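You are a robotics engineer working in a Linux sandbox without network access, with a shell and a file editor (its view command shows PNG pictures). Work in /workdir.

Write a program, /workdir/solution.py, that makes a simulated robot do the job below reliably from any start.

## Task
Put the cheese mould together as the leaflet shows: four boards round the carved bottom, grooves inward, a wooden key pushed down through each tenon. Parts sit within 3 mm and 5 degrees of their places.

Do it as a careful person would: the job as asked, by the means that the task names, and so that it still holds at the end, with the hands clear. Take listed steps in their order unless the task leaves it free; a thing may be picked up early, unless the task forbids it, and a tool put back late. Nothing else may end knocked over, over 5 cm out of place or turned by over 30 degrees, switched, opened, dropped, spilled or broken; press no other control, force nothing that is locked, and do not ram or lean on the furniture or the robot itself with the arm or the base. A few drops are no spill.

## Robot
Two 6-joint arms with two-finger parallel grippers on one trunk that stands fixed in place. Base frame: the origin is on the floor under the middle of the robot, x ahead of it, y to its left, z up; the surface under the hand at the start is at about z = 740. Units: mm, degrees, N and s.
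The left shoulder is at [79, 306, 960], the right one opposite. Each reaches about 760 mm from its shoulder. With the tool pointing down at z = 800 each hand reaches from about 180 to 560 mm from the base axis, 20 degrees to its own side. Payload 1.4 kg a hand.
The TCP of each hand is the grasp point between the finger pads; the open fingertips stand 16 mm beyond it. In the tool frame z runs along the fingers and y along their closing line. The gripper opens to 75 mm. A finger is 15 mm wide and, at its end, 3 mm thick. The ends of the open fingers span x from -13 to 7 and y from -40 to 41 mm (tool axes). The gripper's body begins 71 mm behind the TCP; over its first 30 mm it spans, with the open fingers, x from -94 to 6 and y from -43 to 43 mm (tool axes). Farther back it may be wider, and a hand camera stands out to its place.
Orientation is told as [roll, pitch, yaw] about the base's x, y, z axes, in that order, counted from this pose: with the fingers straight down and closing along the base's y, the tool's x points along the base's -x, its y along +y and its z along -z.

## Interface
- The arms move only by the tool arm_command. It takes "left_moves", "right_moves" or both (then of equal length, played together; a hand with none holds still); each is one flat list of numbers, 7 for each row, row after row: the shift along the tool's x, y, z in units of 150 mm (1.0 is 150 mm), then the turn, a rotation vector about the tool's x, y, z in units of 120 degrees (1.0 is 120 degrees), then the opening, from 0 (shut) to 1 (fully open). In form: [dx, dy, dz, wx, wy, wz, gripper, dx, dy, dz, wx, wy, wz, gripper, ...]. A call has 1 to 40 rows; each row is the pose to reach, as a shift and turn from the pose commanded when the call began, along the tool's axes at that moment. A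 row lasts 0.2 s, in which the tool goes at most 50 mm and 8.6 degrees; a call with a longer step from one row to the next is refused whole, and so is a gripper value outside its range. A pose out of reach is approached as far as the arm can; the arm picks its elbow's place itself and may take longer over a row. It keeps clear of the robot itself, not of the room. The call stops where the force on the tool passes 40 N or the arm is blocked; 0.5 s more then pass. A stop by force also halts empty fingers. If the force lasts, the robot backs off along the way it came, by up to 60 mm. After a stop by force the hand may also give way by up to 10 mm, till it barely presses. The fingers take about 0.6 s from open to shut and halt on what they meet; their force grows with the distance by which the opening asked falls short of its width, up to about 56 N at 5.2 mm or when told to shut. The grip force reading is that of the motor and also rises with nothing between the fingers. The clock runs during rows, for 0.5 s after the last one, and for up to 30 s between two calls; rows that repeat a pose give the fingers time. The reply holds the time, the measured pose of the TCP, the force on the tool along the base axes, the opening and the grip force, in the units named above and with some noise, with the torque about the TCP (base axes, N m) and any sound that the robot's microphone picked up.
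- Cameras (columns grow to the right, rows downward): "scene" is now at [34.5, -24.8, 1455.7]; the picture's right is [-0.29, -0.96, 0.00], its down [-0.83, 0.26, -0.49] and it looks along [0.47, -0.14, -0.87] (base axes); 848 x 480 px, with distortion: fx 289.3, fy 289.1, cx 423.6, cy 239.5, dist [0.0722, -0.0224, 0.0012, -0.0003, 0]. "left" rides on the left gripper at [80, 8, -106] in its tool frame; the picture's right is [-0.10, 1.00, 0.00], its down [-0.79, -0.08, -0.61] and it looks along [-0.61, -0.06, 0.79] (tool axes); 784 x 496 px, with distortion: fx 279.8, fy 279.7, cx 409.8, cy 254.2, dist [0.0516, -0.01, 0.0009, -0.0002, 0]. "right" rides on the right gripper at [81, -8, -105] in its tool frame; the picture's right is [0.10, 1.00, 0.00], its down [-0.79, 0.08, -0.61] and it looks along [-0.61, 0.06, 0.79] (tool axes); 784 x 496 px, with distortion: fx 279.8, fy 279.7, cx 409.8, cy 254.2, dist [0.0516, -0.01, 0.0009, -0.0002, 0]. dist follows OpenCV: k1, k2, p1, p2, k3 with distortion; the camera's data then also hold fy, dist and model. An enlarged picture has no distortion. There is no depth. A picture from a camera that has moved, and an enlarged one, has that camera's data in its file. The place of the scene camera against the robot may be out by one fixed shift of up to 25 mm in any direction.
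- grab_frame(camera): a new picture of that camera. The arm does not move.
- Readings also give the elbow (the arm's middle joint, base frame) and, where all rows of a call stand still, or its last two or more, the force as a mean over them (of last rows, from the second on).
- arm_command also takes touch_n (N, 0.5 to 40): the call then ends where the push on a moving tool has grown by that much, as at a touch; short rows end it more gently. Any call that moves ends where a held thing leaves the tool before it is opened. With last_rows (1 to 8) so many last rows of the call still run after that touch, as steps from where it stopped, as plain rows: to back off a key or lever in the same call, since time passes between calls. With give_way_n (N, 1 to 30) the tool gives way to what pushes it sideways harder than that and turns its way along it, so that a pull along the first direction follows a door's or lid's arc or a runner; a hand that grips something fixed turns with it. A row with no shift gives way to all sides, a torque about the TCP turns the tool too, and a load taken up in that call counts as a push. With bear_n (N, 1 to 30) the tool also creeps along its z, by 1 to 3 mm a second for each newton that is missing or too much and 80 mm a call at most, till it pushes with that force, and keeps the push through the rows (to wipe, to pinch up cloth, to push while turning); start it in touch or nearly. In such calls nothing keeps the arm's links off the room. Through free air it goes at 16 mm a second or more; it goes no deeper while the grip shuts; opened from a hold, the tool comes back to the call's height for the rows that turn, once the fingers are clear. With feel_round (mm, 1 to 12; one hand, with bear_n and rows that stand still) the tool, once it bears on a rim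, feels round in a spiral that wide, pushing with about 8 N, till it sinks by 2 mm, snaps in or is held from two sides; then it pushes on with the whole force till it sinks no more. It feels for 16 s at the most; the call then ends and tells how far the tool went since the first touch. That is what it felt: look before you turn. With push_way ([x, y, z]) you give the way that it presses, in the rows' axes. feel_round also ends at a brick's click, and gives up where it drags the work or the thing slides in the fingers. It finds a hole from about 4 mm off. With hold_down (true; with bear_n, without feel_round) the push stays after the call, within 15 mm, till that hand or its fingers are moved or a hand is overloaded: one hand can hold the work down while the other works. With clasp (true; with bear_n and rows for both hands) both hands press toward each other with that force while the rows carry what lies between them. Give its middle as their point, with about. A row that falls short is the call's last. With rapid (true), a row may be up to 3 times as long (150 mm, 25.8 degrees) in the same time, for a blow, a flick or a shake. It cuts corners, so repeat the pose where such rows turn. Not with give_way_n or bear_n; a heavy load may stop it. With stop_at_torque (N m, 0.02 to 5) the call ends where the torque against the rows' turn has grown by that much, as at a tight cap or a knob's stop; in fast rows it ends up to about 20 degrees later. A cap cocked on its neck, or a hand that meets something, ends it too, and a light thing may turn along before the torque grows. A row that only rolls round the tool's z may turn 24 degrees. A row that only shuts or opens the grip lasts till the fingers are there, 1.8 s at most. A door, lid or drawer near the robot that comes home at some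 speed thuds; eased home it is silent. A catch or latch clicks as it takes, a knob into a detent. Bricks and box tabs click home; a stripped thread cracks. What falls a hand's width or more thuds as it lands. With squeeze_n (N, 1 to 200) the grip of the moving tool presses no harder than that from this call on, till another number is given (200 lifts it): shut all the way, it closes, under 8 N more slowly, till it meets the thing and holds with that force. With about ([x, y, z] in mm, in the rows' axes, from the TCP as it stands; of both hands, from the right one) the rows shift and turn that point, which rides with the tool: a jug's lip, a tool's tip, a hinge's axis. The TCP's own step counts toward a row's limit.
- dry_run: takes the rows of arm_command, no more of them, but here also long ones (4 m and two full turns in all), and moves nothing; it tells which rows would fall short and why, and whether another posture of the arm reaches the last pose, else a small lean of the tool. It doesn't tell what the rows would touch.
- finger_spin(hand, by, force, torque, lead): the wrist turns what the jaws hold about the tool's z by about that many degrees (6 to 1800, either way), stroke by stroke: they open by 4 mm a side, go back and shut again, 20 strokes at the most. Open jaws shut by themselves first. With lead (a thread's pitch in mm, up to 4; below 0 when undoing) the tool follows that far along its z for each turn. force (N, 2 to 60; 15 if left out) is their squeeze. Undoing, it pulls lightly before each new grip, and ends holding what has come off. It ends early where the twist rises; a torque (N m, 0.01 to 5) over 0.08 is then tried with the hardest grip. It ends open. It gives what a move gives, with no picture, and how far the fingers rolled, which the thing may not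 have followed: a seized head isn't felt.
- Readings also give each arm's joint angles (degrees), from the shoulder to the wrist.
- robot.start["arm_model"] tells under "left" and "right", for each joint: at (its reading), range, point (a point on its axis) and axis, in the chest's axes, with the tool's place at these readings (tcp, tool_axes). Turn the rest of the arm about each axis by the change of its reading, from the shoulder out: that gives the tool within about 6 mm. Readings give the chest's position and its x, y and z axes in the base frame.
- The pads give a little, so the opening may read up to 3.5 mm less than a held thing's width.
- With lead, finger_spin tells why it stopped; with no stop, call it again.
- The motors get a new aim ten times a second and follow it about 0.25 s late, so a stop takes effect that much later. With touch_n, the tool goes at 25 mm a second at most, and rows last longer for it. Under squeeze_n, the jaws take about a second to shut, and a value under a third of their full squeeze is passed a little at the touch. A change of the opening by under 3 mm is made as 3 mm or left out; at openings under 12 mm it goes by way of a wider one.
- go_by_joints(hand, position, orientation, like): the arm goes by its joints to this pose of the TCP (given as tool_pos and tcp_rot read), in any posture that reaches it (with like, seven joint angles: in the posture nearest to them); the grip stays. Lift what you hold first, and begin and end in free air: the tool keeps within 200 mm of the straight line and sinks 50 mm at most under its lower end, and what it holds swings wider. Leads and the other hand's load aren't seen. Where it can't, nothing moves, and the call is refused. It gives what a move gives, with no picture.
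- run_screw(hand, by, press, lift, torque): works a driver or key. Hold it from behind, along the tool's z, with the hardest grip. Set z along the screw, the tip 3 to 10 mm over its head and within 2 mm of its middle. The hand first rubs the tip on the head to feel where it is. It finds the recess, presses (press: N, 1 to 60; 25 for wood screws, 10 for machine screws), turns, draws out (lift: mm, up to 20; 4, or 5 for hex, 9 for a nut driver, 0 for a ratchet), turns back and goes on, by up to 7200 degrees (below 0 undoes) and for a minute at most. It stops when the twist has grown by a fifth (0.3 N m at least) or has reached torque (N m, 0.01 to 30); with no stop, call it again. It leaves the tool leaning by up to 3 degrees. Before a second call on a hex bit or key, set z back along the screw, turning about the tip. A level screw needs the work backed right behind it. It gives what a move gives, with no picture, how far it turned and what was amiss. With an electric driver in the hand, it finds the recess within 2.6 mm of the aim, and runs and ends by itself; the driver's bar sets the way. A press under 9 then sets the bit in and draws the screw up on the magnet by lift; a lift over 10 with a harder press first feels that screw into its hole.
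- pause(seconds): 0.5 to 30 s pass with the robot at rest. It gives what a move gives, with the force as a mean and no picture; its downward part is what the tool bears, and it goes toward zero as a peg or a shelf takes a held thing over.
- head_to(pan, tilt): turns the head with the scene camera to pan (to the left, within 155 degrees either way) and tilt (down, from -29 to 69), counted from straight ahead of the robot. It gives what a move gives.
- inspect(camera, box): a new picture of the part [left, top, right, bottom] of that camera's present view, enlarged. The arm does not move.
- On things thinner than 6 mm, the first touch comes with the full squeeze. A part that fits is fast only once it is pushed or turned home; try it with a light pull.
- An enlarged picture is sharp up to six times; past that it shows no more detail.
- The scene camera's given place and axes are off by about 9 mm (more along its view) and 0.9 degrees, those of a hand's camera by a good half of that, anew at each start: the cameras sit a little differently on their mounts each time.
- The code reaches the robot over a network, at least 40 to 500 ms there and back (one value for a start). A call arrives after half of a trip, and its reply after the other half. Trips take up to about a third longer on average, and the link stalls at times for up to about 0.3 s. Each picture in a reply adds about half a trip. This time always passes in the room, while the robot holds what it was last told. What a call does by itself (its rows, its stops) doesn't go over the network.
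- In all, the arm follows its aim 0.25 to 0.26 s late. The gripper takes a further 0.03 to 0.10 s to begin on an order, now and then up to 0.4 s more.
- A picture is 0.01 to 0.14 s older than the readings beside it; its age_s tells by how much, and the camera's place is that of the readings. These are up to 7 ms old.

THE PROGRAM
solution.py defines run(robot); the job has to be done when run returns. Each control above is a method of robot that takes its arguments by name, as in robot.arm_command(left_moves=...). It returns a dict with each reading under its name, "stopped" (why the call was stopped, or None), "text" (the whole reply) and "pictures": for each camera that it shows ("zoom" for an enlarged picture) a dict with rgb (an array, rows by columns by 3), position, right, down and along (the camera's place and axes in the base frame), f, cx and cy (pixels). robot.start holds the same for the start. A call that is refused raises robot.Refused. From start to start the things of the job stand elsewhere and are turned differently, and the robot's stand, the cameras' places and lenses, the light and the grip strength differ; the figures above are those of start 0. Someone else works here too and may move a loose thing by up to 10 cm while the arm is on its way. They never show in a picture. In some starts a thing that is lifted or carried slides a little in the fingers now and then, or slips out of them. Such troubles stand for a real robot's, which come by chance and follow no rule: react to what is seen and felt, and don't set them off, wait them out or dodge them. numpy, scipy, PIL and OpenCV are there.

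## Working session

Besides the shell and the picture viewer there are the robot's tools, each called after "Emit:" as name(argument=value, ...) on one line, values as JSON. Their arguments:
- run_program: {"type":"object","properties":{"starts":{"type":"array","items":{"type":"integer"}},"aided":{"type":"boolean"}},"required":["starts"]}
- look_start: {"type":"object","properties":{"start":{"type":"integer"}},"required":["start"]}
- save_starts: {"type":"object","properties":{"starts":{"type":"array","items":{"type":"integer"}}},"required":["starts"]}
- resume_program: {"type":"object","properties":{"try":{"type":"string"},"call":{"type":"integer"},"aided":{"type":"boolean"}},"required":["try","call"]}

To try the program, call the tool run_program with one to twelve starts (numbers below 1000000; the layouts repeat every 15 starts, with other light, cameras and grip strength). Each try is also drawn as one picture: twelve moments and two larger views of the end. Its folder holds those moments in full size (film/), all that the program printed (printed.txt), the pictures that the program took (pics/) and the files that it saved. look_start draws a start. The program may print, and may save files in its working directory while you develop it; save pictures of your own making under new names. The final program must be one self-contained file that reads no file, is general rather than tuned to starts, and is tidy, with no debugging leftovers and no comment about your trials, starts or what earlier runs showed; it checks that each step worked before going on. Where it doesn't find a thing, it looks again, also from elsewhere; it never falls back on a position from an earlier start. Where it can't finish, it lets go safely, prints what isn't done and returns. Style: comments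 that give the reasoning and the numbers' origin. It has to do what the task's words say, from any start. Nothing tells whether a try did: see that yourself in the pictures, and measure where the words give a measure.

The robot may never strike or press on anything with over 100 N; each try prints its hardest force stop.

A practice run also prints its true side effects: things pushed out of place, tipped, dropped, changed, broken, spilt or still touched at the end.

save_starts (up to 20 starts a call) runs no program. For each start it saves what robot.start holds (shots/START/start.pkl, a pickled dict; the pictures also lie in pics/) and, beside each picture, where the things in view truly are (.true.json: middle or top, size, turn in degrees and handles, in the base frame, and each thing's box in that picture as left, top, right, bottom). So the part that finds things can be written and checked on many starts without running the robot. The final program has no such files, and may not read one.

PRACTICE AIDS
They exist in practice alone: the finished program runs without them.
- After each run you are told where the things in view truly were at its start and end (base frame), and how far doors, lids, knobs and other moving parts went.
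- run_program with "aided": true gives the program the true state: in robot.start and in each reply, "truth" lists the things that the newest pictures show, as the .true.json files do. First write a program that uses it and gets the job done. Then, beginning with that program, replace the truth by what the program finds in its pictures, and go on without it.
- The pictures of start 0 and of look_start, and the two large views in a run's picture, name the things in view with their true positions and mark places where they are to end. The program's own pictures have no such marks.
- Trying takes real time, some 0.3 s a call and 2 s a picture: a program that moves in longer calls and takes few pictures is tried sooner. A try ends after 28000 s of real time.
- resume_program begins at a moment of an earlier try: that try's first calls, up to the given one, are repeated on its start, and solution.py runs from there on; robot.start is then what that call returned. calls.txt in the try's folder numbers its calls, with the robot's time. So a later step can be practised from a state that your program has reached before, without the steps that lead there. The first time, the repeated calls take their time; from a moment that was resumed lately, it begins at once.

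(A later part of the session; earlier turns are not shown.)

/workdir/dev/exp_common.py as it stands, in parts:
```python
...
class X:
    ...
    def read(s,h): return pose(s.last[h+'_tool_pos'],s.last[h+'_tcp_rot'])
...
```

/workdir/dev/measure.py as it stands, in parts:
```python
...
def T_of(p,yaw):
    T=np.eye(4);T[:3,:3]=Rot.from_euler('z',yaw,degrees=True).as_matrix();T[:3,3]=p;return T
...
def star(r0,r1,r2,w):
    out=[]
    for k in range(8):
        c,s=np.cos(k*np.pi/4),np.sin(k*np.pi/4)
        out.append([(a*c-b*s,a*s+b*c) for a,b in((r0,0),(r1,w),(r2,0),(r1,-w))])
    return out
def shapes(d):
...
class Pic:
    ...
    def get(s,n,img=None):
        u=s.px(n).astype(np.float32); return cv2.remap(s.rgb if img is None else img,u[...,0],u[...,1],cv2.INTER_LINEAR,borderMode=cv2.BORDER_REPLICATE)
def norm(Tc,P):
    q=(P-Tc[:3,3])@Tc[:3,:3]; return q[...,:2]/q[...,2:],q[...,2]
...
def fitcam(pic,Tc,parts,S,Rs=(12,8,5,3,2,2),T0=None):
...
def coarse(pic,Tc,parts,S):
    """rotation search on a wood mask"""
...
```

```bash
cd /workdir; mkdir -p src; cat > src/10_geometry.py <<'E'
import copy
import itertools

import cv2
import numpy as np
from scipy.ndimage import gaussian_filter1d
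from scipy.spatial import ConvexHull
from scipy.spatial.transform import Rotation

# Lengths are in mm and angles in degrees; twists (shift, rotation vector) are in mm and radians.
TABLE = 740.0
HANDS = ("left", "right")
SIDE = {"left": 1, "right": -1}
OTHER = {"left": "right", "right": "left"}


class Trouble(Exception):
    """A step did not go as planned; the table has to be looked over again."""


# ---------------------------------------------------------------- rigid motions

def shift(x=0.0, y=0.0, z=0.0):
    """A translation. As with turn(), arrays give a stack of 4 x 4 matrices."""
    x, y, z = np.broadcast_arrays(x, y, z)
    pose = np.tile(np.eye(4), x.shape + (1, 1))
    pose[..., :3, 3] = np.stack([x, y, z], -1)
    return pose


def turn(axis, degrees):
    angle = np.radians(degrees)
    i, j = {"x": (1, 2), "y": (2, 0), "z": (0, 1)}[axis]
    pose = np.tile(np.eye(4), np.shape(angle) + (1, 1))
    pose[..., i, i] = pose[..., j, j] = np.cos(angle)
    pose[..., j, i], pose[..., i, j] = np.sin(angle), -np.sin(angle)
    return pose


def on_table(x, y, yaw):
    return shift(x, y, TABLE) @ turn("z", yaw)


def inv(pose):
    back = np.array(pose)
    back[..., :3, :3] = np.swapaxes(pose[..., :3, :3], -1, -2)
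    back[..., :3, 3:] = -back[..., :3, :3] @ pose[..., :3, 3:]
    return back


def carry(pose, points):
    """Points (n x 3) moved by a pose or by each of a stack of poses."""
    return np.asarray(points, float) @ np.swapaxes(pose[..., :3, :3], -1, -2) + pose[..., None, :3, 3]


def from_twist(twist):
    pose = shift(*twist[:3])
    pose[:3, :3] = Rotation.from_rotvec(twist[3:]).as_matrix()
    return pose


def to_twist(pose):
    return np.r_[pose[:3, 3], Rotation.from_matrix(pose[:3, :3]).as_rotvec()]


def adjoint(pose):
    """Maps a twist in the pose's own axes to one about the base origin."""
    matrix = np.zeros((6, 6))
    matrix[:3, :3] = matrix[3:, 3:] = pose[:3, :3]
    matrix[:3, 3:] = np.cross(pose[:3, 3], pose[:3, :3].T).T
    return matrix


def apart(a, b):
    """Distance and angle between two poses."""
    twist = to_twist(inv(a) @ b)
    return np.linalg.norm(twist[:3]), np.degrees(np.linalg.norm(twist[3:]))


def yaw_of(pose):
    return np.degrees(np.arctan2(pose[..., 1, 0], pose[..., 0, 0]))


def wrap(angle, period=360.0):
    return (angle + period / 2) % period - period / 2


DOWN = turn("y", 180)  # the tool's axes with the fingers straight down, closing along y


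# ---------------------------------------------------------------- the arms
# Link sizes and joint ranges as robot.start["arm_model"] gives them. The joints are: swing,
# shoulder, elbow, wrist pitch (these three about parallel axes), wrist lean, roll.

SHOULDER_OUT, UPPER_ARM, FOREARM, WRIST_LINK = 20.0, 264.0, (-60.0, 245.0), 74.0
WRIST_TO_TCP = (44.0, 0.0, 166.3)
ELBOW_STRAIGHT = np.degrees(np.arctan2(-FOREARM[0], FOREARM[1]))
JOINT_LOW = np.array([-148, -88, ELBOW_STRAIGHT, -88, -88, -118])
JOINT_HIGH = np.array([148, 118, 175, 88, 88, 118])
JOINT_AXES = "zyyyxz"
LINKS = [shift(SHOULDER_OUT), shift(z=UPPER_ARM), shift(FOREARM[0], 0, FOREARM[1]),
         shift(z=WRIST_LINK), shift(), shift(*WRIST_TO_TCP)]


def arm_base(hand):
    return np.array([60.0, 300.0 * SIDE[hand], 960.0])


def forward(hand, angles):
    """The frames of the six joints, then the tool's."""
    pose, frames = shift(*arm_base(hand)), []
    for axis, angle, link in zip(JOINT_AXES, angles, LINKS):
        frames.append(pose @ turn(axis, angle))
        pose = frames[-1] @ link
    return frames + [pose]


def inverse(hand, pose):
    """Joint angles, elbow up, for a pose or a stack of them. Too far gives a straight elbow."""
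    wrist = pose[..., :3, 3] - pose[..., :3, :3] @ WRIST_TO_TCP - arm_base(hand)
    swing = np.degrees(np.arctan2(wrist[..., 1], wrist[..., 0]))
    axes = turn("z", -swing) @ pose
    pitch = np.arctan2(axes[..., 0, 2], axes[..., 2, 2]) % (2 * np.pi)
    lean = -np.arcsin(np.clip(axes[..., 1, 2], -1, 1))
    roll = np.arctan2(axes[..., 1, 0], axes[..., 1, 1])
    out = np.hypot(wrist[..., 0], wrist[..., 1]) - SHOULDER_OUT - WRIST_LINK * np.sin(pitch)
    up = wrist[..., 2] - WRIST_LINK * np.cos(pitch)
    fore = np.hypot(*FOREARM)
    bend = np.arccos(np.clip((out ** 2 + up ** 2 - UPPER_ARM ** 2 - fore ** 2) / (2 * UPPER_ARM * fore), -1, 1))
    shoulder = np.arctan2(out, up) - np.arctan2(fore * np.sin(bend), UPPER_ARM + fore * np.cos(bend))
    elbow = bend + np.radians(ELBOW_STRAIGHT)
    rest = np.degrees(np.stack([shoulder, elbow, pitch - shoulder - elbow, lean, roll], -1))
    return np.concatenate([swing[..., None], rest], -1)


def leeway(hand, pose):
    """Degrees left to the nearest joint limit. The last 20 degrees of the elbow gain only
    8 mm of reach, so they count as spent."""
    angles = inverse(hand, pose)
    return np.minimum(angles - JOINT_LOW - [0, 0, 20, 0, 0, 0], JOINT_HIGH - angles).min(-1)
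E
cat > src/20_shapes.py <<'E'


# ---------------------------------------------------------------- shapes
# The outer sizes are the parts' own; the joints' sizes were measured in enlarged pictures, to
# about 0.2 mm. A board's frame: x along it, groove towards +y, z up from the edge it stands on.
# A key's frame: x across its broad face, z up from its tip.

BOARD_END, BOARD_FACE, BOARD_TOP = 98.0, 9.0, 64.0
SHOULDER = 58.0                      # half the length of a tenon board without its tenons
SEAT = SHOULDER + BOARD_FACE         # from the mould's middle to any board's middle
TENON_Z, MORTISE_Z = (31.1, 50.9), (30.0, 51.9)
MORTISE_X = (57.25, 76.9)
KEY_HOLE_X, KEY_HOLE_Y = (76.8, 85.4), 4.65
GROOVE_Z, GROOVE_DEPTH = (10.6, 23.0), 4.5
PLATE_EDGE, PLATE_Z = 62.0, (12.3, 22.0)
KEY_NECK, KEY_TOP, KEY_FACE = 28.0, 62.0, 3.5
HOLDER_SIZE, HOLDER_HOLE, KEY_IN_HOLDER = (55.0, 18.0, 29.5), 30.0, 2.0
BOARD_STAR, PLATE_STAR = (2.0, 10.6, 19.4, 3.3), (5.3, 25.8, 46.6, 7.9)
STAR_Z = 31.4

GREEN, PINE, RED, OCHRE, DARK, GREY = range(6)  # table, bottom and mortise boards, tenon boards, holders, keys, robot


def box(x, y, z):
    return np.array(list(itertools.product(x, y, z)), float)


def both(half):
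    return -half, half


def rectangle(u, v):
    return [(u[0], v[0]), (u[1], v[0]), (u[1], v[1]), (u[0], v[1])]


def ring(corners):
    return list(zip(corners, corners[1:] + corners[:1]))


def prism(a, b):
    return ring(a) + ring(b) + list(zip(a, b))


def petals(inner, waist, outer, half_width):
    """The eight lozenges of a carved star."""
    lozenge = [(inner, 0, 0), (waist, half_width, 0), (outer, 0, 0), (waist, -half_width, 0)]
    return carry(turn("z", np.arange(0, 360, 45)), lozenge)[..., :2]


class Shape:
    """Edges to match in pictures, and convex solids that hide things and must not be run into."""

    def __init__(self, colour, solids, edges=()):
        self.colour = colour
        self.edges = np.array(edges, float).reshape(-1, 2, 3)
        self.corners = np.vstack(solids)
        self.boxes = np.array([(np.min(solid, 0), np.max(solid, 0)) for solid in solids], float)
        hulls = [np.unique(ConvexHull(solid).equations.round(5), axis=0) for solid in solids]
        most = max(map(len, hulls))
        self.planes = np.array([hull[np.arange(most) % len(hull)] for hull in hulls])
        self.middle = (self.corners.min(0) + self.corners.max(0)) / 2
        self.radius = np.linalg.norm(self.corners - self.middle, axis=1).max()

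    def cast(self, eye, rays):
        """For rays from the eye, in the shape's axes: how far along each it is hit, and on which face."""
        depth, face = np.full(len(rays), np.inf), np.zeros(len(rays), int)
        offset = self.middle - eye
        miss = offset @ offset - (rays @ offset) ** 2 / np.einsum("ij,ij->i", rays, rays)
        near = np.flatnonzero(miss < self.radius ** 2)
        for planes in self.planes:
            slope = rays[near] @ planes[:, :3].T + 1e-12
            crossing = -(planes[:, :3] @ eye + planes[:, 3]) / slope
            entries = np.where(slope < 0, crossing, -np.inf)
            entry, leave = entries.max(1), np.where(slope > 0, crossing, np.inf).min(1)
            hit = (entry < leave) & (entry > 0) & (entry < depth[near] - 1e-6)
            depth[near[hit]] = entry[hit]
            # Faces that lie in one plane get one number.
            face[near[hit]] = np.round(planes @ (701, 307, 101, 10))[entries[hit].argmax(1)]
        return depth, face


def grooved(half_length):
    floor = BOARD_FACE - GROOVE_DEPTH
    profile = [(-BOARD_FACE, 0), (BOARD_FACE, 0), (BOARD_FACE, GROOVE_Z[0]), (floor, GROOVE_Z[0]),
               (floor, GROOVE_Z[1]), (BOARD_FACE, GROOVE_Z[1]), (BOARD_FACE, BOARD_TOP), (-BOARD_FACE, BOARD_TOP)]
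    edges = prism(*[[(x, y, z) for y, z in profile] for x in both(half_length)])
    for petal in petals(*BOARD_STAR):
        edges += ring([(u, -BOARD_FACE, STAR_Z + v) for u, v in petal])
    solids = [box(both(half_length), both(BOARD_FACE), (0, GROOVE_Z[0])),
              box(both(half_length), (-BOARD_FACE, floor), GROOVE_Z),
              box(both(half_length), both(BOARD_FACE), (GROOVE_Z[1], BOARD_TOP))]
    return solids, edges


def tenon_board():
    solids, edges = grooved(SHOULDER)
    low, high = TENON_Z
    for end in (1, -1):
        # The tenon is as thick as the board; only the top and underside of its tip are chamfered.
        root, bevel, tip = [[(end * x, y, z) for y, z in rectangle(both(BOARD_FACE), (low + cut, high - cut))]
                            for x, cut in ((SHOULDER, 0), (BOARD_END - 3.2, 0), (BOARD_END, 2.7))]
        edges += [ring(root)[0], ring(root)[2]] + ring(tip) + list(zip(root, bevel)) + list(zip(bevel, tip))
        edges += ring([(end * x, y, high) for x, y in rectangle(KEY_HOLE_X, both(KEY_HOLE_Y))])
        solids.append(np.array(root + bevel + tip))
    return Shape(RED, solids, edges)


def mortise_board():
    solids, edges = grooved(BOARD_END)
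    for end, y in itertools.product((1, -1), both(BOARD_FACE)):
        edges += ring([(end * x, y, z) for x, z in rectangle(MORTISE_X, MORTISE_Z)])
    return Shape(PINE, solids, edges)


def carved_bottom():
    square = rectangle(both(PLATE_EDGE), both(PLATE_EDGE))
    edges = prism(*[[(x, y, z) for x, y in square] for z in PLATE_Z])
    for petal in petals(*PLATE_STAR):
        edges += ring([(x, y, PLATE_Z[1]) for x, y in petal])
    return Shape(PINE, [box(both(PLATE_EDGE), both(PLATE_EDGE), PLATE_Z)], edges)


def wooden_key():
    half = [(2.0, 0), (4.0, 6.0), (4.0, KEY_NECK), (8.7, KEY_NECK), (12.0, KEY_TOP)]
    outline = half + [(-x, z) for x, z in half[::-1]]
    solids = [np.array([(sign * x, y, z) for x, z in piece for sign in (1, -1) for y in both(KEY_FACE)])
              for piece in (half[:3], half[3:])]
    return Shape(DARK, solids, prism(*[[(x, y, z) for x, z in outline] for y in both(KEY_FACE)]))


def key_holder():
    x, y, z = HOLDER_SIZE
    edges = prism(*[[(u, v, w) for u, v in rectangle(both(x), both(y))] for w in (0, z)])
    return Shape(OCHRE, [box(both(x), both(y), (0, z))], edges)


def finger(sign):
    """One finger in tool axes, with its pad at y = 0; its outline was fitted to the hand cameras'
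    pictures at several openings."""
    tip, heel, back = (7.2, 0, 14.2), (-4.8, -0.5, 11.6), (-38.5, 1.4, -26.5)
    nail, knee, cheek = (8.0, 2.65, 14.8), (8.0, 7.6, -13.0), (8.1, 20.8, -44.8)
    end = np.array([tip, heel, nail, knee, (-4.8, 2.65, 11.6), (7.2, 0, -13), (-26.5, 0, -13), (-26.5, 7.6, -13)])
    root = np.vstack([box((-26.5, 8), (0, 7.6), (-13,)), box((-72, 9), (0, 28), (-64,))])
    edges = np.array([(tip, heel), (heel, back), (tip, nail), (nail, knee), (knee, cheek)])
    return Shape(GREY, [end * (1, sign, 1), root * (1, sign, 1)], edges * (1, sign, 1))


SHAPES = {"bottom": carved_bottom(), "tenon": tenon_board(), "mortise": mortise_board(),
          "key": wooden_key(), "holder": key_holder()}
FINGERS = {sign: finger(sign) for sign in (1, -1)}
# The rest of the robot is only roughed out, on the large side: the gripper's body, the wrist, the
# hand camera with its stalk, and the two long links in their joints' frames.
PALM = Shape(GREY, [box((-98, 12), both(52), (-115, -60)), box((-85, -3), both(41), (-280, -115))])
CAMERA_MOUNT = Shape(GREY, [box((62, 106), both(28), (-136, -92)), box((-10, 80), both(20), (-160, -105))])
ARM_LINKS = {1: Shape(GREY, [box(both(42), both(42), (0, 300))]), 2: Shape(GREY, [box((-105, 10), both(45), (-40, 290))])}
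E
cat > /tmp/c1.py <<'E'
import sys; sys.path.insert(0,'/workdir/dev')
import measure as ms, json, pickle
exec(open('src/10_geometry.py').read()+open('src/20_shapes.py').read())
log=pickle.load(open('runs/005_start0/log.pkl','rb'))
from exp_common import pose
for i in(5,20,45,58):
    r=[l[2] for l in log[i:] if 'left_tool_pos' in l[2]][0]
    for h in HANDS:
        E=pose(r[h+'_tool_pos'],r[h+'_tcp_rot']); q=inverse(h,E); print(h,q.round(1),r[h+'_joint angles'],np.abs(forward(h,q)[-1]-E).max().round(6))
_,_,d=pickle.load(open('dev/ba1.pkl','rb')); S=ms.shapes(d)
nm={'carved mould bottom':'bottom','tenon board':'tenon','mortise board':'mortise','wooden key':'key'}
rows=[]
for s in range(15):
    th={}
    for c in('scene','left','right'):
        for t in json.load(open(f'shots/{s}/pics/000_{c}.true.json'))['things']: th[tuple(t['centre'])]=t
    parts=[(nm[t['name']],ms.T_of([*t['centre'][:2],740],t['yaw'])) for t in th.values()]
    ks=[t['centre'] for t in th.values() if t['name']=='wooden key']; x0=min(k[0] for k in ks)
    parts+=[('holder',ms.T_of([x0+30,y,740],0)) for y in {k[1] for k in ks}]
    p=ms.Pic(f'shots/{s}/pics/000_scene.png'); T0=p.T0.copy(); T0[:3,3]+=[18,12,-12]
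    T,e,ok=ms.fitcam(p,ms.coarse(p,T0,parts,S),parts,S,(6,4,3,2,2))
    g=np.stack(np.meshgrid(np.arange(-1,1,.0035),np.arange(-.5,.5,.0035)),-1); rays=np.c_[g.reshape(-1,2),np.ones(g.size//2)]@T[:3,:3].T
    best=np.full(len(rays),np.inf); col=np.zeros(len(rays),int)
    for k,B in parts:
        B=B@shift(z=2*(k=='key')); dp,_=SHAPES[k].cast(carry(inv(B),[T[:3,3]])[0],rays@B[:3,:3]); m=dp<best; best[m]=dp[m]; col[m]=SHAPES[k].colour
    col=col.reshape(g.shape[:2]).astype(np.uint8); rgb=p.get(g)+4; a=np.log(rgb[...,0]/rgb[...,1]); b=np.log(rgb[...,1]/rgb[...,2]); Lm=rgb.mean(2)
    line=f'{s:2d} {(T[:3,3]-p.T0[:3,3]).round(0)} e{e:.2f}'
    for c in range(5):
        m=cv2.erode((col==c).astype(np.uint8),np.ones((3,3)))>0
        if c==0: m&=cv2.dilate(col,np.ones((15,15)))>0
        m&=(np.abs(a)>.06)|(b>.25)
        if m.sum()>3: line+=' |a %.2f %.2f %.2f b %.2f L %3.0f'%(*np.percentile(a[m],[10,50,90]),np.median(b[m]),np.median(Lm[m]))
    print(line)
E
python3 /tmp/c1.py
```

```text
left [-1.370e+01  7.500e+00  1.279e+02  4.510e+01 -1.000e-01  3.310e+01] [13.6, 7.5, 0.0, 128.0, 45.0, 90.1, -33.2] 0.0
right [-49.9   3.2 104.   71.7   0.3 -49.7] [-49.9, 3.3, 0.0, 104.0, 71.7, 90.4, -49.7] 0.0
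left [-17.3  22.5 108.1  49.1  -0.   82.9] [17.3, 22.5, 0.0, 108.2, 49.0, 90.0, -83.0] 0.0
right [-50.    3.2 104.   71.7   0.3 -49.8] [-49.9, 3.3, 0.0, 104.0, 71.7, 90.4, -49.7] 0.0
left [ 1.940e+01  9.700e+00  1.129e+02  5.750e+01 -1.000e-01  1.960e+01] [-19.4, 9.7, 0.0, 112.9, 57.5, 90.1, -19.6] 0.0
right [ -8.6  11.5 123.3  45.5  -0.3 101.5] [-8.6, 11.5, 0.0, 123.2, 45.5, 89.8, 101.5] 0.0
left [ 19.4   9.7 112.9  57.5  -0.2  19.6] [-19.4, 9.6, 0.0, 112.9, 57.5, 90.1, -19.6] 0.0
right [ 27.3  20.9 125.4  11.7  10.9  25.1] [27.3, 20.9, 0.0, 125.3, 11.7, 101.0, 25.1] 0.0
 0 [ 25.  16. -21.] e0.19 |a -0.23 -0.19 -0.16 b 0.27 L 110 |a 0.08 0.12 0.19 b 0.38 L 170 |a 0.39 0.44 0.54 b 0.52 L  92 |a 0.19 0.24 0.31 b 0.57 L 126 |a 0.27 0.37 0.42 b 0.46 L  56
 1 [10.  1. -1.] e0.59 |a -0.17 -0.14 0.08 b 0.31 L  94 |a 0.03 0.14 0.21 b 0.39 L 136 |a -0.09 0.48 0.57 b 0.53 L  93 |a -0.08 0.12 0.38 b 0.38 L  91 |a -0.17 -0.06 0.30 b 0.27 L  88
 2 [3. 7. 0.] e0.19 |a -0.16 -0.14 -0.08 b 0.27 L 104 |a 0.12 0.16 0.27 b 0.36 L 153 |a 0.44 0.52 0.59 b 0.56 L  82 |a 0.25 0.35 0.45 b 0.62 L  99 |a 0.33 0.43 0.50 b 0.51 L  42
 3 [ 1. 17. -7.] e0.24 |a -0.15 -0.11 0.06 b 0.34 L  85 |a 0.08 0.18 0.28 b 0.42 L 137 |a 0.41 0.51 0.59 b 0.56 L  83 |a 0.07 0.28 0.39 b 0.55 L  92 |a 0.07 0.42 0.51 b 0.50 L  42
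 4 [14.  1.  3.] e0.25 |a -0.20 -0.17 -0.11 b 0.27 L  84 |a 0.11 0.18 0.26 b 0.41 L 127 |a 0.08 0.44 0.55 b 0.41 L  76 |a 0.21 0.29 0.38 b 0.56 L  82 |a 0.09 0.33 0.39 b 0.38 L  36
 5 [-11. -15.  -0.] e0.24 |a -0.17 -0.13 0.16 b 0.31 L  86 |a 0.11 0.14 0.29 b 0.39 L 165 |a 0.07 0.46 0.55 b 0.50 L  86 |a 0.07 0.23 0.33 b 0.54 L 107 |a 0.07 0.30 0.44 b 0.40 L  44
 6 [-17.  16. -12.] e0.21 |a -0.15 -0.12 -0.04 b 0.35 L  90 |a 0.18 0.22 0.33 b 0.49 L 147 |a 0.50 0.59 0.67 b 0.64 L  83 |a 0.29 0.34 0.42 b 0.66 L 110 |a 0.39 0.44 0.51 b 0.53 L  43
 7 [ 0. 34. -5.] e0.64 |a -0.21 -0.19 -0.14 b 0.25 L  96 |a 0.03 0.12 0.22 b 0.35 L 153 |a 0.26 0.43 0.52 b 0.46 L  73 |a -0.09 0.25 0.34 b 0.51 L 104 |a -0.20 0.18 0.42 b 0.37 L  55
 8 [ -3. -17.  -3.] e0.24 |a -0.13 -0.11 -0.06 b 0.33 L  92 |a 0.17 0.21 0.28 b 0.46 L 151 |a 0.49 0.56 0.62 b 0.58 L  88 |a 0.30 0.36 0.42 b 0.64 L 103 |a 0.38 0.47 0.54 b 0.55 L  39
 9 [ 20. -25. -17.] e0.28 |a -0.14 -0.12 0.08 b 0.27 L  87 |a 0.16 0.19 0.31 b 0.41 L 142 |a 0.37 0.51 0.57 b 0.50 L  88 |a 0.08 0.27 0.42 b 0.55 L  66 |a 0.08 0.35 0.48 b 0.36 L  51
10 [  6. -19. -16.] e0.34 |a -0.14 -0.11 0.11 b 0.33 L  87 |a 0.10 0.16 0.28 b 0.42 L 159 |a 0.13 0.49 0.59 b 0.55 L  84 |a 0.08 0.10 0.16 b 0.21 L  55 |a 0.08 0.15 0.43 b 0.24 L  53
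11 [ 7. 46. -4.] e0.56 |a -0.15 -0.12 0.10 b 0.36 L  93 |a 0.08 0.14 0.26 b 0.40 L 151 |a 0.18 0.53 0.61 b 0.60 L  94 |a 0.15 0.29 0.41 b 0.64 L 112 |a 0.17 0.41 0.52 b 0.51 L  52
12 [ -5. -13. -12.] e0.25 |a -0.14 -0.11 -0.05 b 0.33 L  89 |a 0.11 0.15 0.23 b 0.39 L 162 |a 0.48 0.57 0.65 b 0.59 L  79 |a 0.21 0.32 0.42 b 0.62 L 110 |a 0.36 0.47 0.55 b 0.54 L  49
13 [ -3.  17. -10.] e0.49 |a -0.09 -0.07 -0.00 b 0.32 L  93 |a 0.14 0.22 0.31 b 0.41 L 152 |a 0.42 0.58 0.66 b 0.54 L  98 |a 0.24 0.34 0.45 b 0.61 L 119 |a 0.09 0.50 0.56 b 0.50 L  54
14 [ 13.  -8. -17.] e0.21 |a -0.15 -0.11 -0.02 b 0.36 L  75 |a 0.12 0.17 0.27 b 0.43 L 134 |a 0.48 0.55 0.63 b 0.58 L  80 |a 0.28 0.36 0.49 b 0.71 L  88 |a 0.25 0.45 0.57 b 0.60 L  37
```

```bash
cd /workdir; ls; ls src dev tools runs; cat src/10_geometry.py
```

```text
dev
pics
runs
shots
solution.py
src
start0
tools
dev:
ba0.pkl
ba1.pkl
exp_common.py
measure.py

runs:
002_start1
003_start0
004_start0
005_start0
006_start0
007_start0

src:
10_geometry.py
20_shapes.py

tools:
sheet.py
import copy
import itertools

import cv2
import numpy as np
from scipy.ndimage import gaussian_filter1d
from scipy.spatial import ConvexHull
from scipy.spatial.transform import Rotation

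# Lengths are in mm and angles in degrees; twists (shift, rotation vector) are in mm and radians.
TABLE = 740.0
HANDS = ("left", "right")
SIDE = {"left": 1, "right": -1}
OTHER = {"left": "right", "right": "left"}


class Trouble(Exception):
    """A step did not go as planned; the table has to be looked over again."""


# ---------------------------------------------------------------- rigid motions

def shift(x=0.0, y=0.0, z=0.0):
    """A translation. As with turn(), arrays give a stack of 4 x 4 matrices."""
    x, y, z = np.broadcast_arrays(x, y, z)
    pose = np.tile(np.eye(4), x.shape + (1, 1))
    pose[..., :3, 3] = np.stack([x, y, z], -1)
    return pose


def turn(axis, degrees):
    angle = np.radians(degrees)
    i, j = {"x": (1, 2), "y": (2, 0), "z": (0, 1)}[axis]
    pose = np.tile(np.eye(4), np.shape(angle) + (1, 1))
    pose[..., i, i] = pose[..., j, j] = np.cos(angle)
    pose[..., j, i], pose[..., i, j] = np.sin(angle), -np.sin(angle)
    return pose


def on_table(x, y, yaw):
    return shift(x, y, TABLE) @ turn("z", yaw)


def inv(pose):
    back = np.array(pose)
    back[..., :3, :3] = np.swapaxes(pose[..., :3, :3], -1, -2)
    back[..., :3, 3:] = -back[..., :3, :3] @ pose[..., :3, 3:]
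    return back


def carry(pose, points):
    """Points (n x 3) moved by a pose or by each of a stack of poses."""
    return np.asarray(points, float) @ np.swapaxes(pose[..., :3, :3], -1, -2) + pose[..., None, :3, 3]


def from_twist(twist):
    pose = shift(*twist[:3])
    pose[:3, :3] = Rotation.from_rotvec(twist[3:]).as_matrix()
    return pose


def to_twist(pose):
    return np.r_[pose[:3, 3], Rotation.from_matrix(pose[:3, :3]).as_rotvec()]


def adjoint(pose):
    """Maps a twist in the pose's own axes to one about the base origin."""
    matrix = np.zeros((6, 6))
    matrix[:3, :3] = matrix[3:, 3:] = pose[:3, :3]
    matrix[:3, 3:] = np.cross(pose[:3, 3], pose[:3, :3].T).T
    return matrix


def apart(a, b):
    """Distance and angle between two poses."""
    twist = to_twist(inv(a) @ b)
    return np.linalg.norm(twist[:3]), np.degrees(np.linalg.norm(twist[3:]))


def yaw_of(pose):
    return np.degrees(np.arctan2(pose[..., 1, 0], pose[..., 0, 0]))


def wrap(angle, period=360.0):
    return (angle + period / 2) % period - period / 2


DOWN = turn("y", 180)  # the tool's axes with the fingers straight down, closing along y


# ---------------------------------------------------------------- the arms
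# Link sizes and joint ranges as robot.start["arm_model"] gives them. The joints are: swing,
# shoulder, elbow, wrist pitch (these three about parallel axes), wrist lean, roll.

SHOULDER_OUT, UPPER_ARM, FOREARM, WRIST_LINK = 20.0, 264.0, (-60.0, 245.0), 74.0
WRIST_TO_TCP = (44.0, 0.0, 166.3)
ELBOW_STRAIGHT = np.degrees(np.arctan2(-FOREARM[0], FOREARM[1]))
JOINT_LOW = np.array([-148, -88, ELBOW_STRAIGHT, -88, -88, -118])
JOINT_HIGH = np.array([148, 118, 175, 88, 88, 118])
JOINT_AXES = "zyyyxz"
LINKS = [shift(SHOULDER_OUT), shift(z=UPPER_ARM), shift(FOREARM[0], 0, FOREARM[1]),
         shift(z=WRIST_LINK), shift(), shift(*WRIST_TO_TCP)]


def arm_base(hand):
    return np.array([60.0, 300.0 * SIDE[hand], 960.0])


def forward(hand, angles):
    """The frames of the six joints, then the tool's."""
    pose, frames = shift(*arm_base(hand)), []
    for axis, angle, link in zip(JOINT_AXES, angles, LINKS):
        frames.append(pose @ turn(axis, angle))
        pose = frames[-1] @ link
    return frames + [pose]


def inverse(hand, pose):
    """Joint angles, elbow up, for a pose or a stack of them. Too far gives a straight elbow."""
    wrist = pose[..., :3, 3] - pose[..., :3, :3] @ WRIST_TO_TCP - arm_base(hand)
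    swing = np.degrees(np.arctan2(wrist[..., 1], wrist[..., 0]))
    axes = turn("z", -swing) @ pose
    pitch = np.arctan2(axes[..., 0, 2], axes[..., 2, 2]) % (2 * np.pi)
    lean = -np.arcsin(np.clip(axes[..., 1, 2], -1, 1))
    roll = np.arctan2(axes[..., 1, 0], axes[..., 1, 1])
    out = np.hypot(wrist[..., 0], wrist[..., 1]) - SHOULDER_OUT - WRIST_LINK * np.sin(pitch)
    up = wrist[..., 2] - WRIST_LINK * np.cos(pitch)
    fore = np.hypot(*FOREARM)
    bend = np.arccos(np.clip((out ** 2 + up ** 2 - UPPER_ARM ** 2 - fore ** 2) / (2 * UPPER_ARM * fore), -1, 1))
    shoulder = np.arctan2(out, up) - np.arctan2(fore * np.sin(bend), UPPER_ARM + fore * np.cos(bend))
    elbow = bend + np.radians(ELBOW_STRAIGHT)
    rest = np.degrees(np.stack([shoulder, elbow, pitch - shoulder - elbow, lean, roll], -1))
    return np.concatenate([swing[..., None], rest], -1)


def leeway(hand, pose):
    """Degrees left to the nearest joint limit. The last 20 degrees of the elbow gain only
    8 mm of reach, so they count as spent."""
    angles = inverse(hand, pose)
    return np.minimum(angles - JOINT_LOW - [0, 0, 20, 0, 0, 0], JOINT_HIGH - angles).min(-1)
```

```bash
cd /workdir; cat src/20_shapes.py; cat dev/exp_common.py; cat tools/sheet.py
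```

```text
# ---------------------------------------------------------------- shapes
# The outer sizes are the parts' own; the joints' sizes were measured in enlarged pictures, to
# about 0.2 mm. A board's frame: x along it, groove towards +y, z up from the edge it stands on.
# A key's frame: x across its broad face, z up from its tip.

BOARD_END, BOARD_FACE, BOARD_TOP = 98.0, 9.0, 64.0
SHOULDER = 58.0                      # half the length of a tenon board without its tenons
SEAT = SHOULDER + BOARD_FACE         # from the mould's middle to any board's middle
TENON_Z, MORTISE_Z = (31.1, 50.9), (30.0, 51.9)
MORTISE_X = (57.25, 76.9)
KEY_HOLE_X, KEY_HOLE_Y = (76.8, 85.4), 4.65
GROOVE_Z, GROOVE_DEPTH = (10.6, 23.0), 4.5
PLATE_EDGE, PLATE_Z = 62.0, (12.3, 22.0)
KEY_NECK, KEY_TOP, KEY_FACE = 28.0, 62.0, 3.5
HOLDER_SIZE, HOLDER_HOLE, KEY_IN_HOLDER = (55.0, 18.0, 29.5), 30.0, 2.0
BOARD_STAR, PLATE_STAR = (2.0, 10.6, 19.4, 3.3), (5.3, 25.8, 46.6, 7.9)
STAR_Z = 31.4

GREEN, PINE, RED, OCHRE, DARK, GREY = range(6)  # table, bottom and mortise boards, tenon boards, holders, keys, robot


def box(x, y, z):
    return np.array(list(itertools.product(x, y, z)), float)


def both(half):
    return -half, half


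def rectangle(u, v):
    return [(u[0], v[0]), (u[1], v[0]), (u[1], v[1]), (u[0], v[1])]


def ring(corners):
    return list(zip(corners, corners[1:] + corners[:1]))


def prism(a, b):
    return ring(a) + ring(b) + list(zip(a, b))


def petals(inner, waist, outer, half_width):
    """The eight lozenges of a carved star."""
    lozenge = [(inner, 0, 0), (waist, half_width, 0), (outer, 0, 0), (waist, -half_width, 0)]
    return carry(turn("z", np.arange(0, 360, 45)), lozenge)[..., :2]


class Shape:
    """Edges to match in pictures, and convex solids that hide things and must not be run into."""

    def __init__(self, colour, solids, edges=()):
        self.colour = colour
        self.edges = np.array(edges, float).reshape(-1, 2, 3)
        self.corners = np.vstack(solids)
        self.boxes = np.array([(np.min(solid, 0), np.max(solid, 0)) for solid in solids], float)
        hulls = [np.unique(ConvexHull(solid).equations.round(5), axis=0) for solid in solids]
        most = max(map(len, hulls))
        self.planes = np.array([hull[np.arange(most) % len(hull)] for hull in hulls])
        self.middle = (self.corners.min(0) + self.corners.max(0)) / 2
        self.radius = np.linalg.norm(self.corners - self.middle, axis=1).max()

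    def cast(self, eye, rays):
        """For rays from the eye, in the shape's axes: how far along each it is hit, and on which face."""
        depth, face = np.full(len(rays), np.inf), np.zeros(len(rays), int)
        offset = self.middle - eye
        miss = offset @ offset - (rays @ offset) ** 2 / np.einsum("ij,ij->i", rays, rays)
        near = np.flatnonzero(miss < self.radius ** 2)
        for planes in self.planes:
            slope = rays[near] @ planes[:, :3].T + 1e-12
            crossing = -(planes[:, :3] @ eye + planes[:, 3]) / slope
            entries = np.where(slope < 0, crossing, -np.inf)
            entry, leave = entries.max(1), np.where(slope > 0, crossing, np.inf).min(1)
            hit = (entry < leave) & (entry > 0) & (entry < depth[near] - 1e-6)
            depth[near[hit]] = entry[hit]
            # Faces that lie in one plane get one number.
            face[near[hit]] = np.round(planes @ (701, 307, 101, 10))[entries[hit].argmax(1)]
        return depth, face


def grooved(half_length):
    floor = BOARD_FACE - GROOVE_DEPTH
    profile = [(-BOARD_FACE, 0), (BOARD_FACE, 0), (BOARD_FACE, GROOVE_Z[0]), (floor, GROOVE_Z[0]),
               (floor, GROOVE_Z[1]), (BOARD_FACE, GROOVE_Z[1]), (BOARD_FACE, BOARD_TOP), (-BOARD_FACE, BOARD_TOP)]
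    edges = prism(*[[(x, y, z) for y, z in profile] for x in both(half_length)])
    for petal in petals(*BOARD_STAR):
        edges += ring([(u, -BOARD_FACE, STAR_Z + v) for u, v in petal])
    solids = [box(both(half_length), both(BOARD_FACE), (0, GROOVE_Z[0])),
              box(both(half_length), (-BOARD_FACE, floor), GROOVE_Z),
              box(both(half_length), both(BOARD_FACE), (GROOVE_Z[1], BOARD_TOP))]
    return solids, edges


def tenon_board():
    solids, edges = grooved(SHOULDER)
    low, high = TENON_Z
    for end in (1, -1):
        # The tenon is as thick as the board; only the top and underside of its tip are chamfered.
        root, bevel, tip = [[(end * x, y, z) for y, z in rectangle(both(BOARD_FACE), (low + cut, high - cut))]
                            for x, cut in ((SHOULDER, 0), (BOARD_END - 3.2, 0), (BOARD_END, 2.7))]
        edges += [ring(root)[0], ring(root)[2]] + ring(tip) + list(zip(root, bevel)) + list(zip(bevel, tip))
        edges += ring([(end * x, y, high) for x, y in rectangle(KEY_HOLE_X, both(KEY_HOLE_Y))])
        solids.append(np.array(root + bevel + tip))
    return Shape(RED, solids, edges)


def mortise_board():
    solids, edges = grooved(BOARD_END)
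    for end, y in itertools.product((1, -1), both(BOARD_FACE)):
        edges += ring([(end * x, y, z) for x, z in rectangle(MORTISE_X, MORTISE_Z)])
    return Shape(PINE, solids, edges)


def carved_bottom():
    square = rectangle(both(PLATE_EDGE), both(PLATE_EDGE))
    edges = prism(*[[(x, y, z) for x, y in square] for z in PLATE_Z])
    for petal in petals(*PLATE_STAR):
        edges += ring([(x, y, PLATE_Z[1]) for x, y in petal])
    return Shape(PINE, [box(both(PLATE_EDGE), both(PLATE_EDGE), PLATE_Z)], edges)


def wooden_key():
    half = [(2.0, 0), (4.0, 6.0), (4.0, KEY_NECK), (8.7, KEY_NECK), (12.0, KEY_TOP)]
    outline = half + [(-x, z) for x, z in half[::-1]]
    solids = [np.array([(sign * x, y, z) for x, z in piece for sign in (1, -1) for y in both(KEY_FACE)])
              for piece in (half[:3], half[3:])]
    return Shape(DARK, solids, prism(*[[(x, y, z) for x, z in outline] for y in both(KEY_FACE)]))


def key_holder():
    x, y, z = HOLDER_SIZE
    edges = prism(*[[(u, v, w) for u, v in rectangle(both(x), both(y))] for w in (0, z)])
    return Shape(OCHRE, [box(both(x), both(y), (0, z))], edges)


def finger(sign):
    """One finger in tool axes, with its pad at y = 0; its outline was fitted to the hand cameras'
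    pictures at several openings."""
    tip, heel, back = (7.2, 0, 14.2), (-4.8, -0.5, 11.6), (-38.5, 1.4, -26.5)
    nail, knee, cheek = (8.0, 2.65, 14.8), (8.0, 7.6, -13.0), (8.1, 20.8, -44.8)
    end = np.array([tip, heel, nail, knee, (-4.8, 2.65, 11.6), (7.2, 0, -13), (-26.5, 0, -13), (-26.5, 7.6, -13)])
    root = np.vstack([box((-26.5, 8), (0, 7.6), (-13,)), box((-72, 9), (0, 28), (-64,))])
    edges = np.array([(tip, heel), (heel, back), (tip, nail), (nail, knee), (knee, cheek)])
    return Shape(GREY, [end * (1, sign, 1), root * (1, sign, 1)], edges * (1, sign, 1))


SHAPES = {"bottom": carved_bottom(), "tenon": tenon_board(), "mortise": mortise_board(),
          "key": wooden_key(), "holder": key_holder()}
FINGERS = {sign: finger(sign) for sign in (1, -1)}
# The rest of the robot is only roughed out, on the large side: the gripper's body, the wrist, the
# hand camera with its stalk, and the two long links in their joints' frames.
PALM = Shape(GREY, [box((-98, 12), both(52), (-115, -60)), box((-85, -3), both(41), (-280, -115))])
CAMERA_MOUNT = Shape(GREY, [box((62, 106), both(28), (-136, -92)), box((-10, 80), both(20), (-160, -105))])
ARM_LINKS = {1: Shape(GREY, [box(both(42), both(42), (0, 300))]), 2: Shape(GREY, [box((-105, 10), both(45), (-40, 290))])}
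import numpy as np, pickle, time
from scipy.spatial.transform import Rotation as Rot
R0=np.diag([-1.,1,-1])
def rpy(a): return Rot.from_euler('xyz',a,degrees=True).as_matrix()@R0
def pose(p,a):
    T=np.eye(4);T[:3,:3]=rpy(a);T[:3,3]=p;return T
class X:
    def __init__(s,robot):
        s.r=robot; s.last=robot.start; s.log=[('start',{},s.strip(robot.start))]
        s.cmd={h:s.read(h) for h in('left','right')}; s.g={'left':1.,'right':1.}
    def strip(s,r):
        o=dict(r); o['pictures']={c:{k:v for k,v in p.items() if k!='rgb'} for c,p in r.get('pictures',{}).items()}; return o
    def call(s,name,**k):
        t=time.time()
        r=getattr(s.r,name)(**k)
        s.log.append((name,k,s.strip(r),{h:s.cmd[h].copy() for h in s.cmd},time.time()-t))
        if 'left_tool_pos' in r: s.last=r
        return r
    def read(s,h): return pose(s.last[h+'_tool_pos'],s.last[h+'_tcp_rot'])
    def move(s,h,T,g=None,step=30,turn=7,hold=0,**k):
        if g is not None: s.g[h]=g
        D=np.linalg.inv(s.cmd[h])@T; w=Rot.from_matrix(D[:3,:3]).as_rotvec(degrees=True)
        n=int(max(1,np.ceil(np.linalg.norm(D[:3,3])/step),np.ceil(np.linalg.norm(w)/turn)))
        rows=[]
        for f in list(np.arange(1,n+1)/n)+[1]*hold: rows+=list(D[:3,3]*f/150)+list(w*f/120)+[s.g[h]]
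        s.cmd[h]=T.copy()
        r=s.call('arm_command',**{h+'_moves':[float(x) for x in rows]},**k)
        E=s.read(h)
        print(h,'cmd',T[:3,3].round(1),'lag',(E[:3,3]-T[:3,3]).round(1),Rot.from_matrix(E[:3,:3]@T[:3,:3].T).as_rotvec(degrees=True).round(1),'F',r[h+'_force'],'w',r[h+'_width'],r['stopped'],'t',r['t'],'real %.1f'%s.log[-1][-1],list(r['pictures']))
        return r
    def save(s): pickle.dump(s.log,open('log.pkl','wb'))
def proj(p,P):
    import cv2
    R=np.array([p['right'],p['down'],p['along']]); q=(np.array(P,float)-p['position'])@R.T
    K=np.array([[p['f'],0,p['cx']],[0,p.get('fy',p['f']),p['cy']],[0,0,1]])
    return cv2.projectPoints(q.reshape(-1,1,3),np.zeros(3),np.zeros(3),K,np.array(p.get('dist',np.zeros(5)),float))[0].reshape(-1,2)
def zoom_at(x,cam,p,P,half):
    u=proj(p,[P])[0]; H,W=p['rgb'].shape[:2]; hw=half*W/H
    u[0]=np.clip(u[0],hw,W-hw); u[1]=np.clip(u[1],half,H-half)
    return x.call('inspect',camera=cam,box=[int(u[0]-hw),int(u[1]-half),int(u[0]+hw),int(u[1]+half)])
import sys
from PIL import Image
out=sys.argv[1]; cols=int(sys.argv[2]); sc=float(sys.argv[3]); fs=sys.argv[4:]
ims=[Image.open(f).convert('RGB') for f in fs]
ims=[i.resize((int(i.width*sc),int(i.height*sc)),Image.LANCZOS) if sc!=1 else i for i in ims]
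w=max(i.width for i in ims);h=max(i.height for i in ims)
rows=(len(ims)+cols-1)//cols
im=Image.new('RGB',(w*cols,h*rows))
for k,i in enumerate(ims): im.paste(i,(w*(k%cols),h*(k//cols)))
im.save(out)
```

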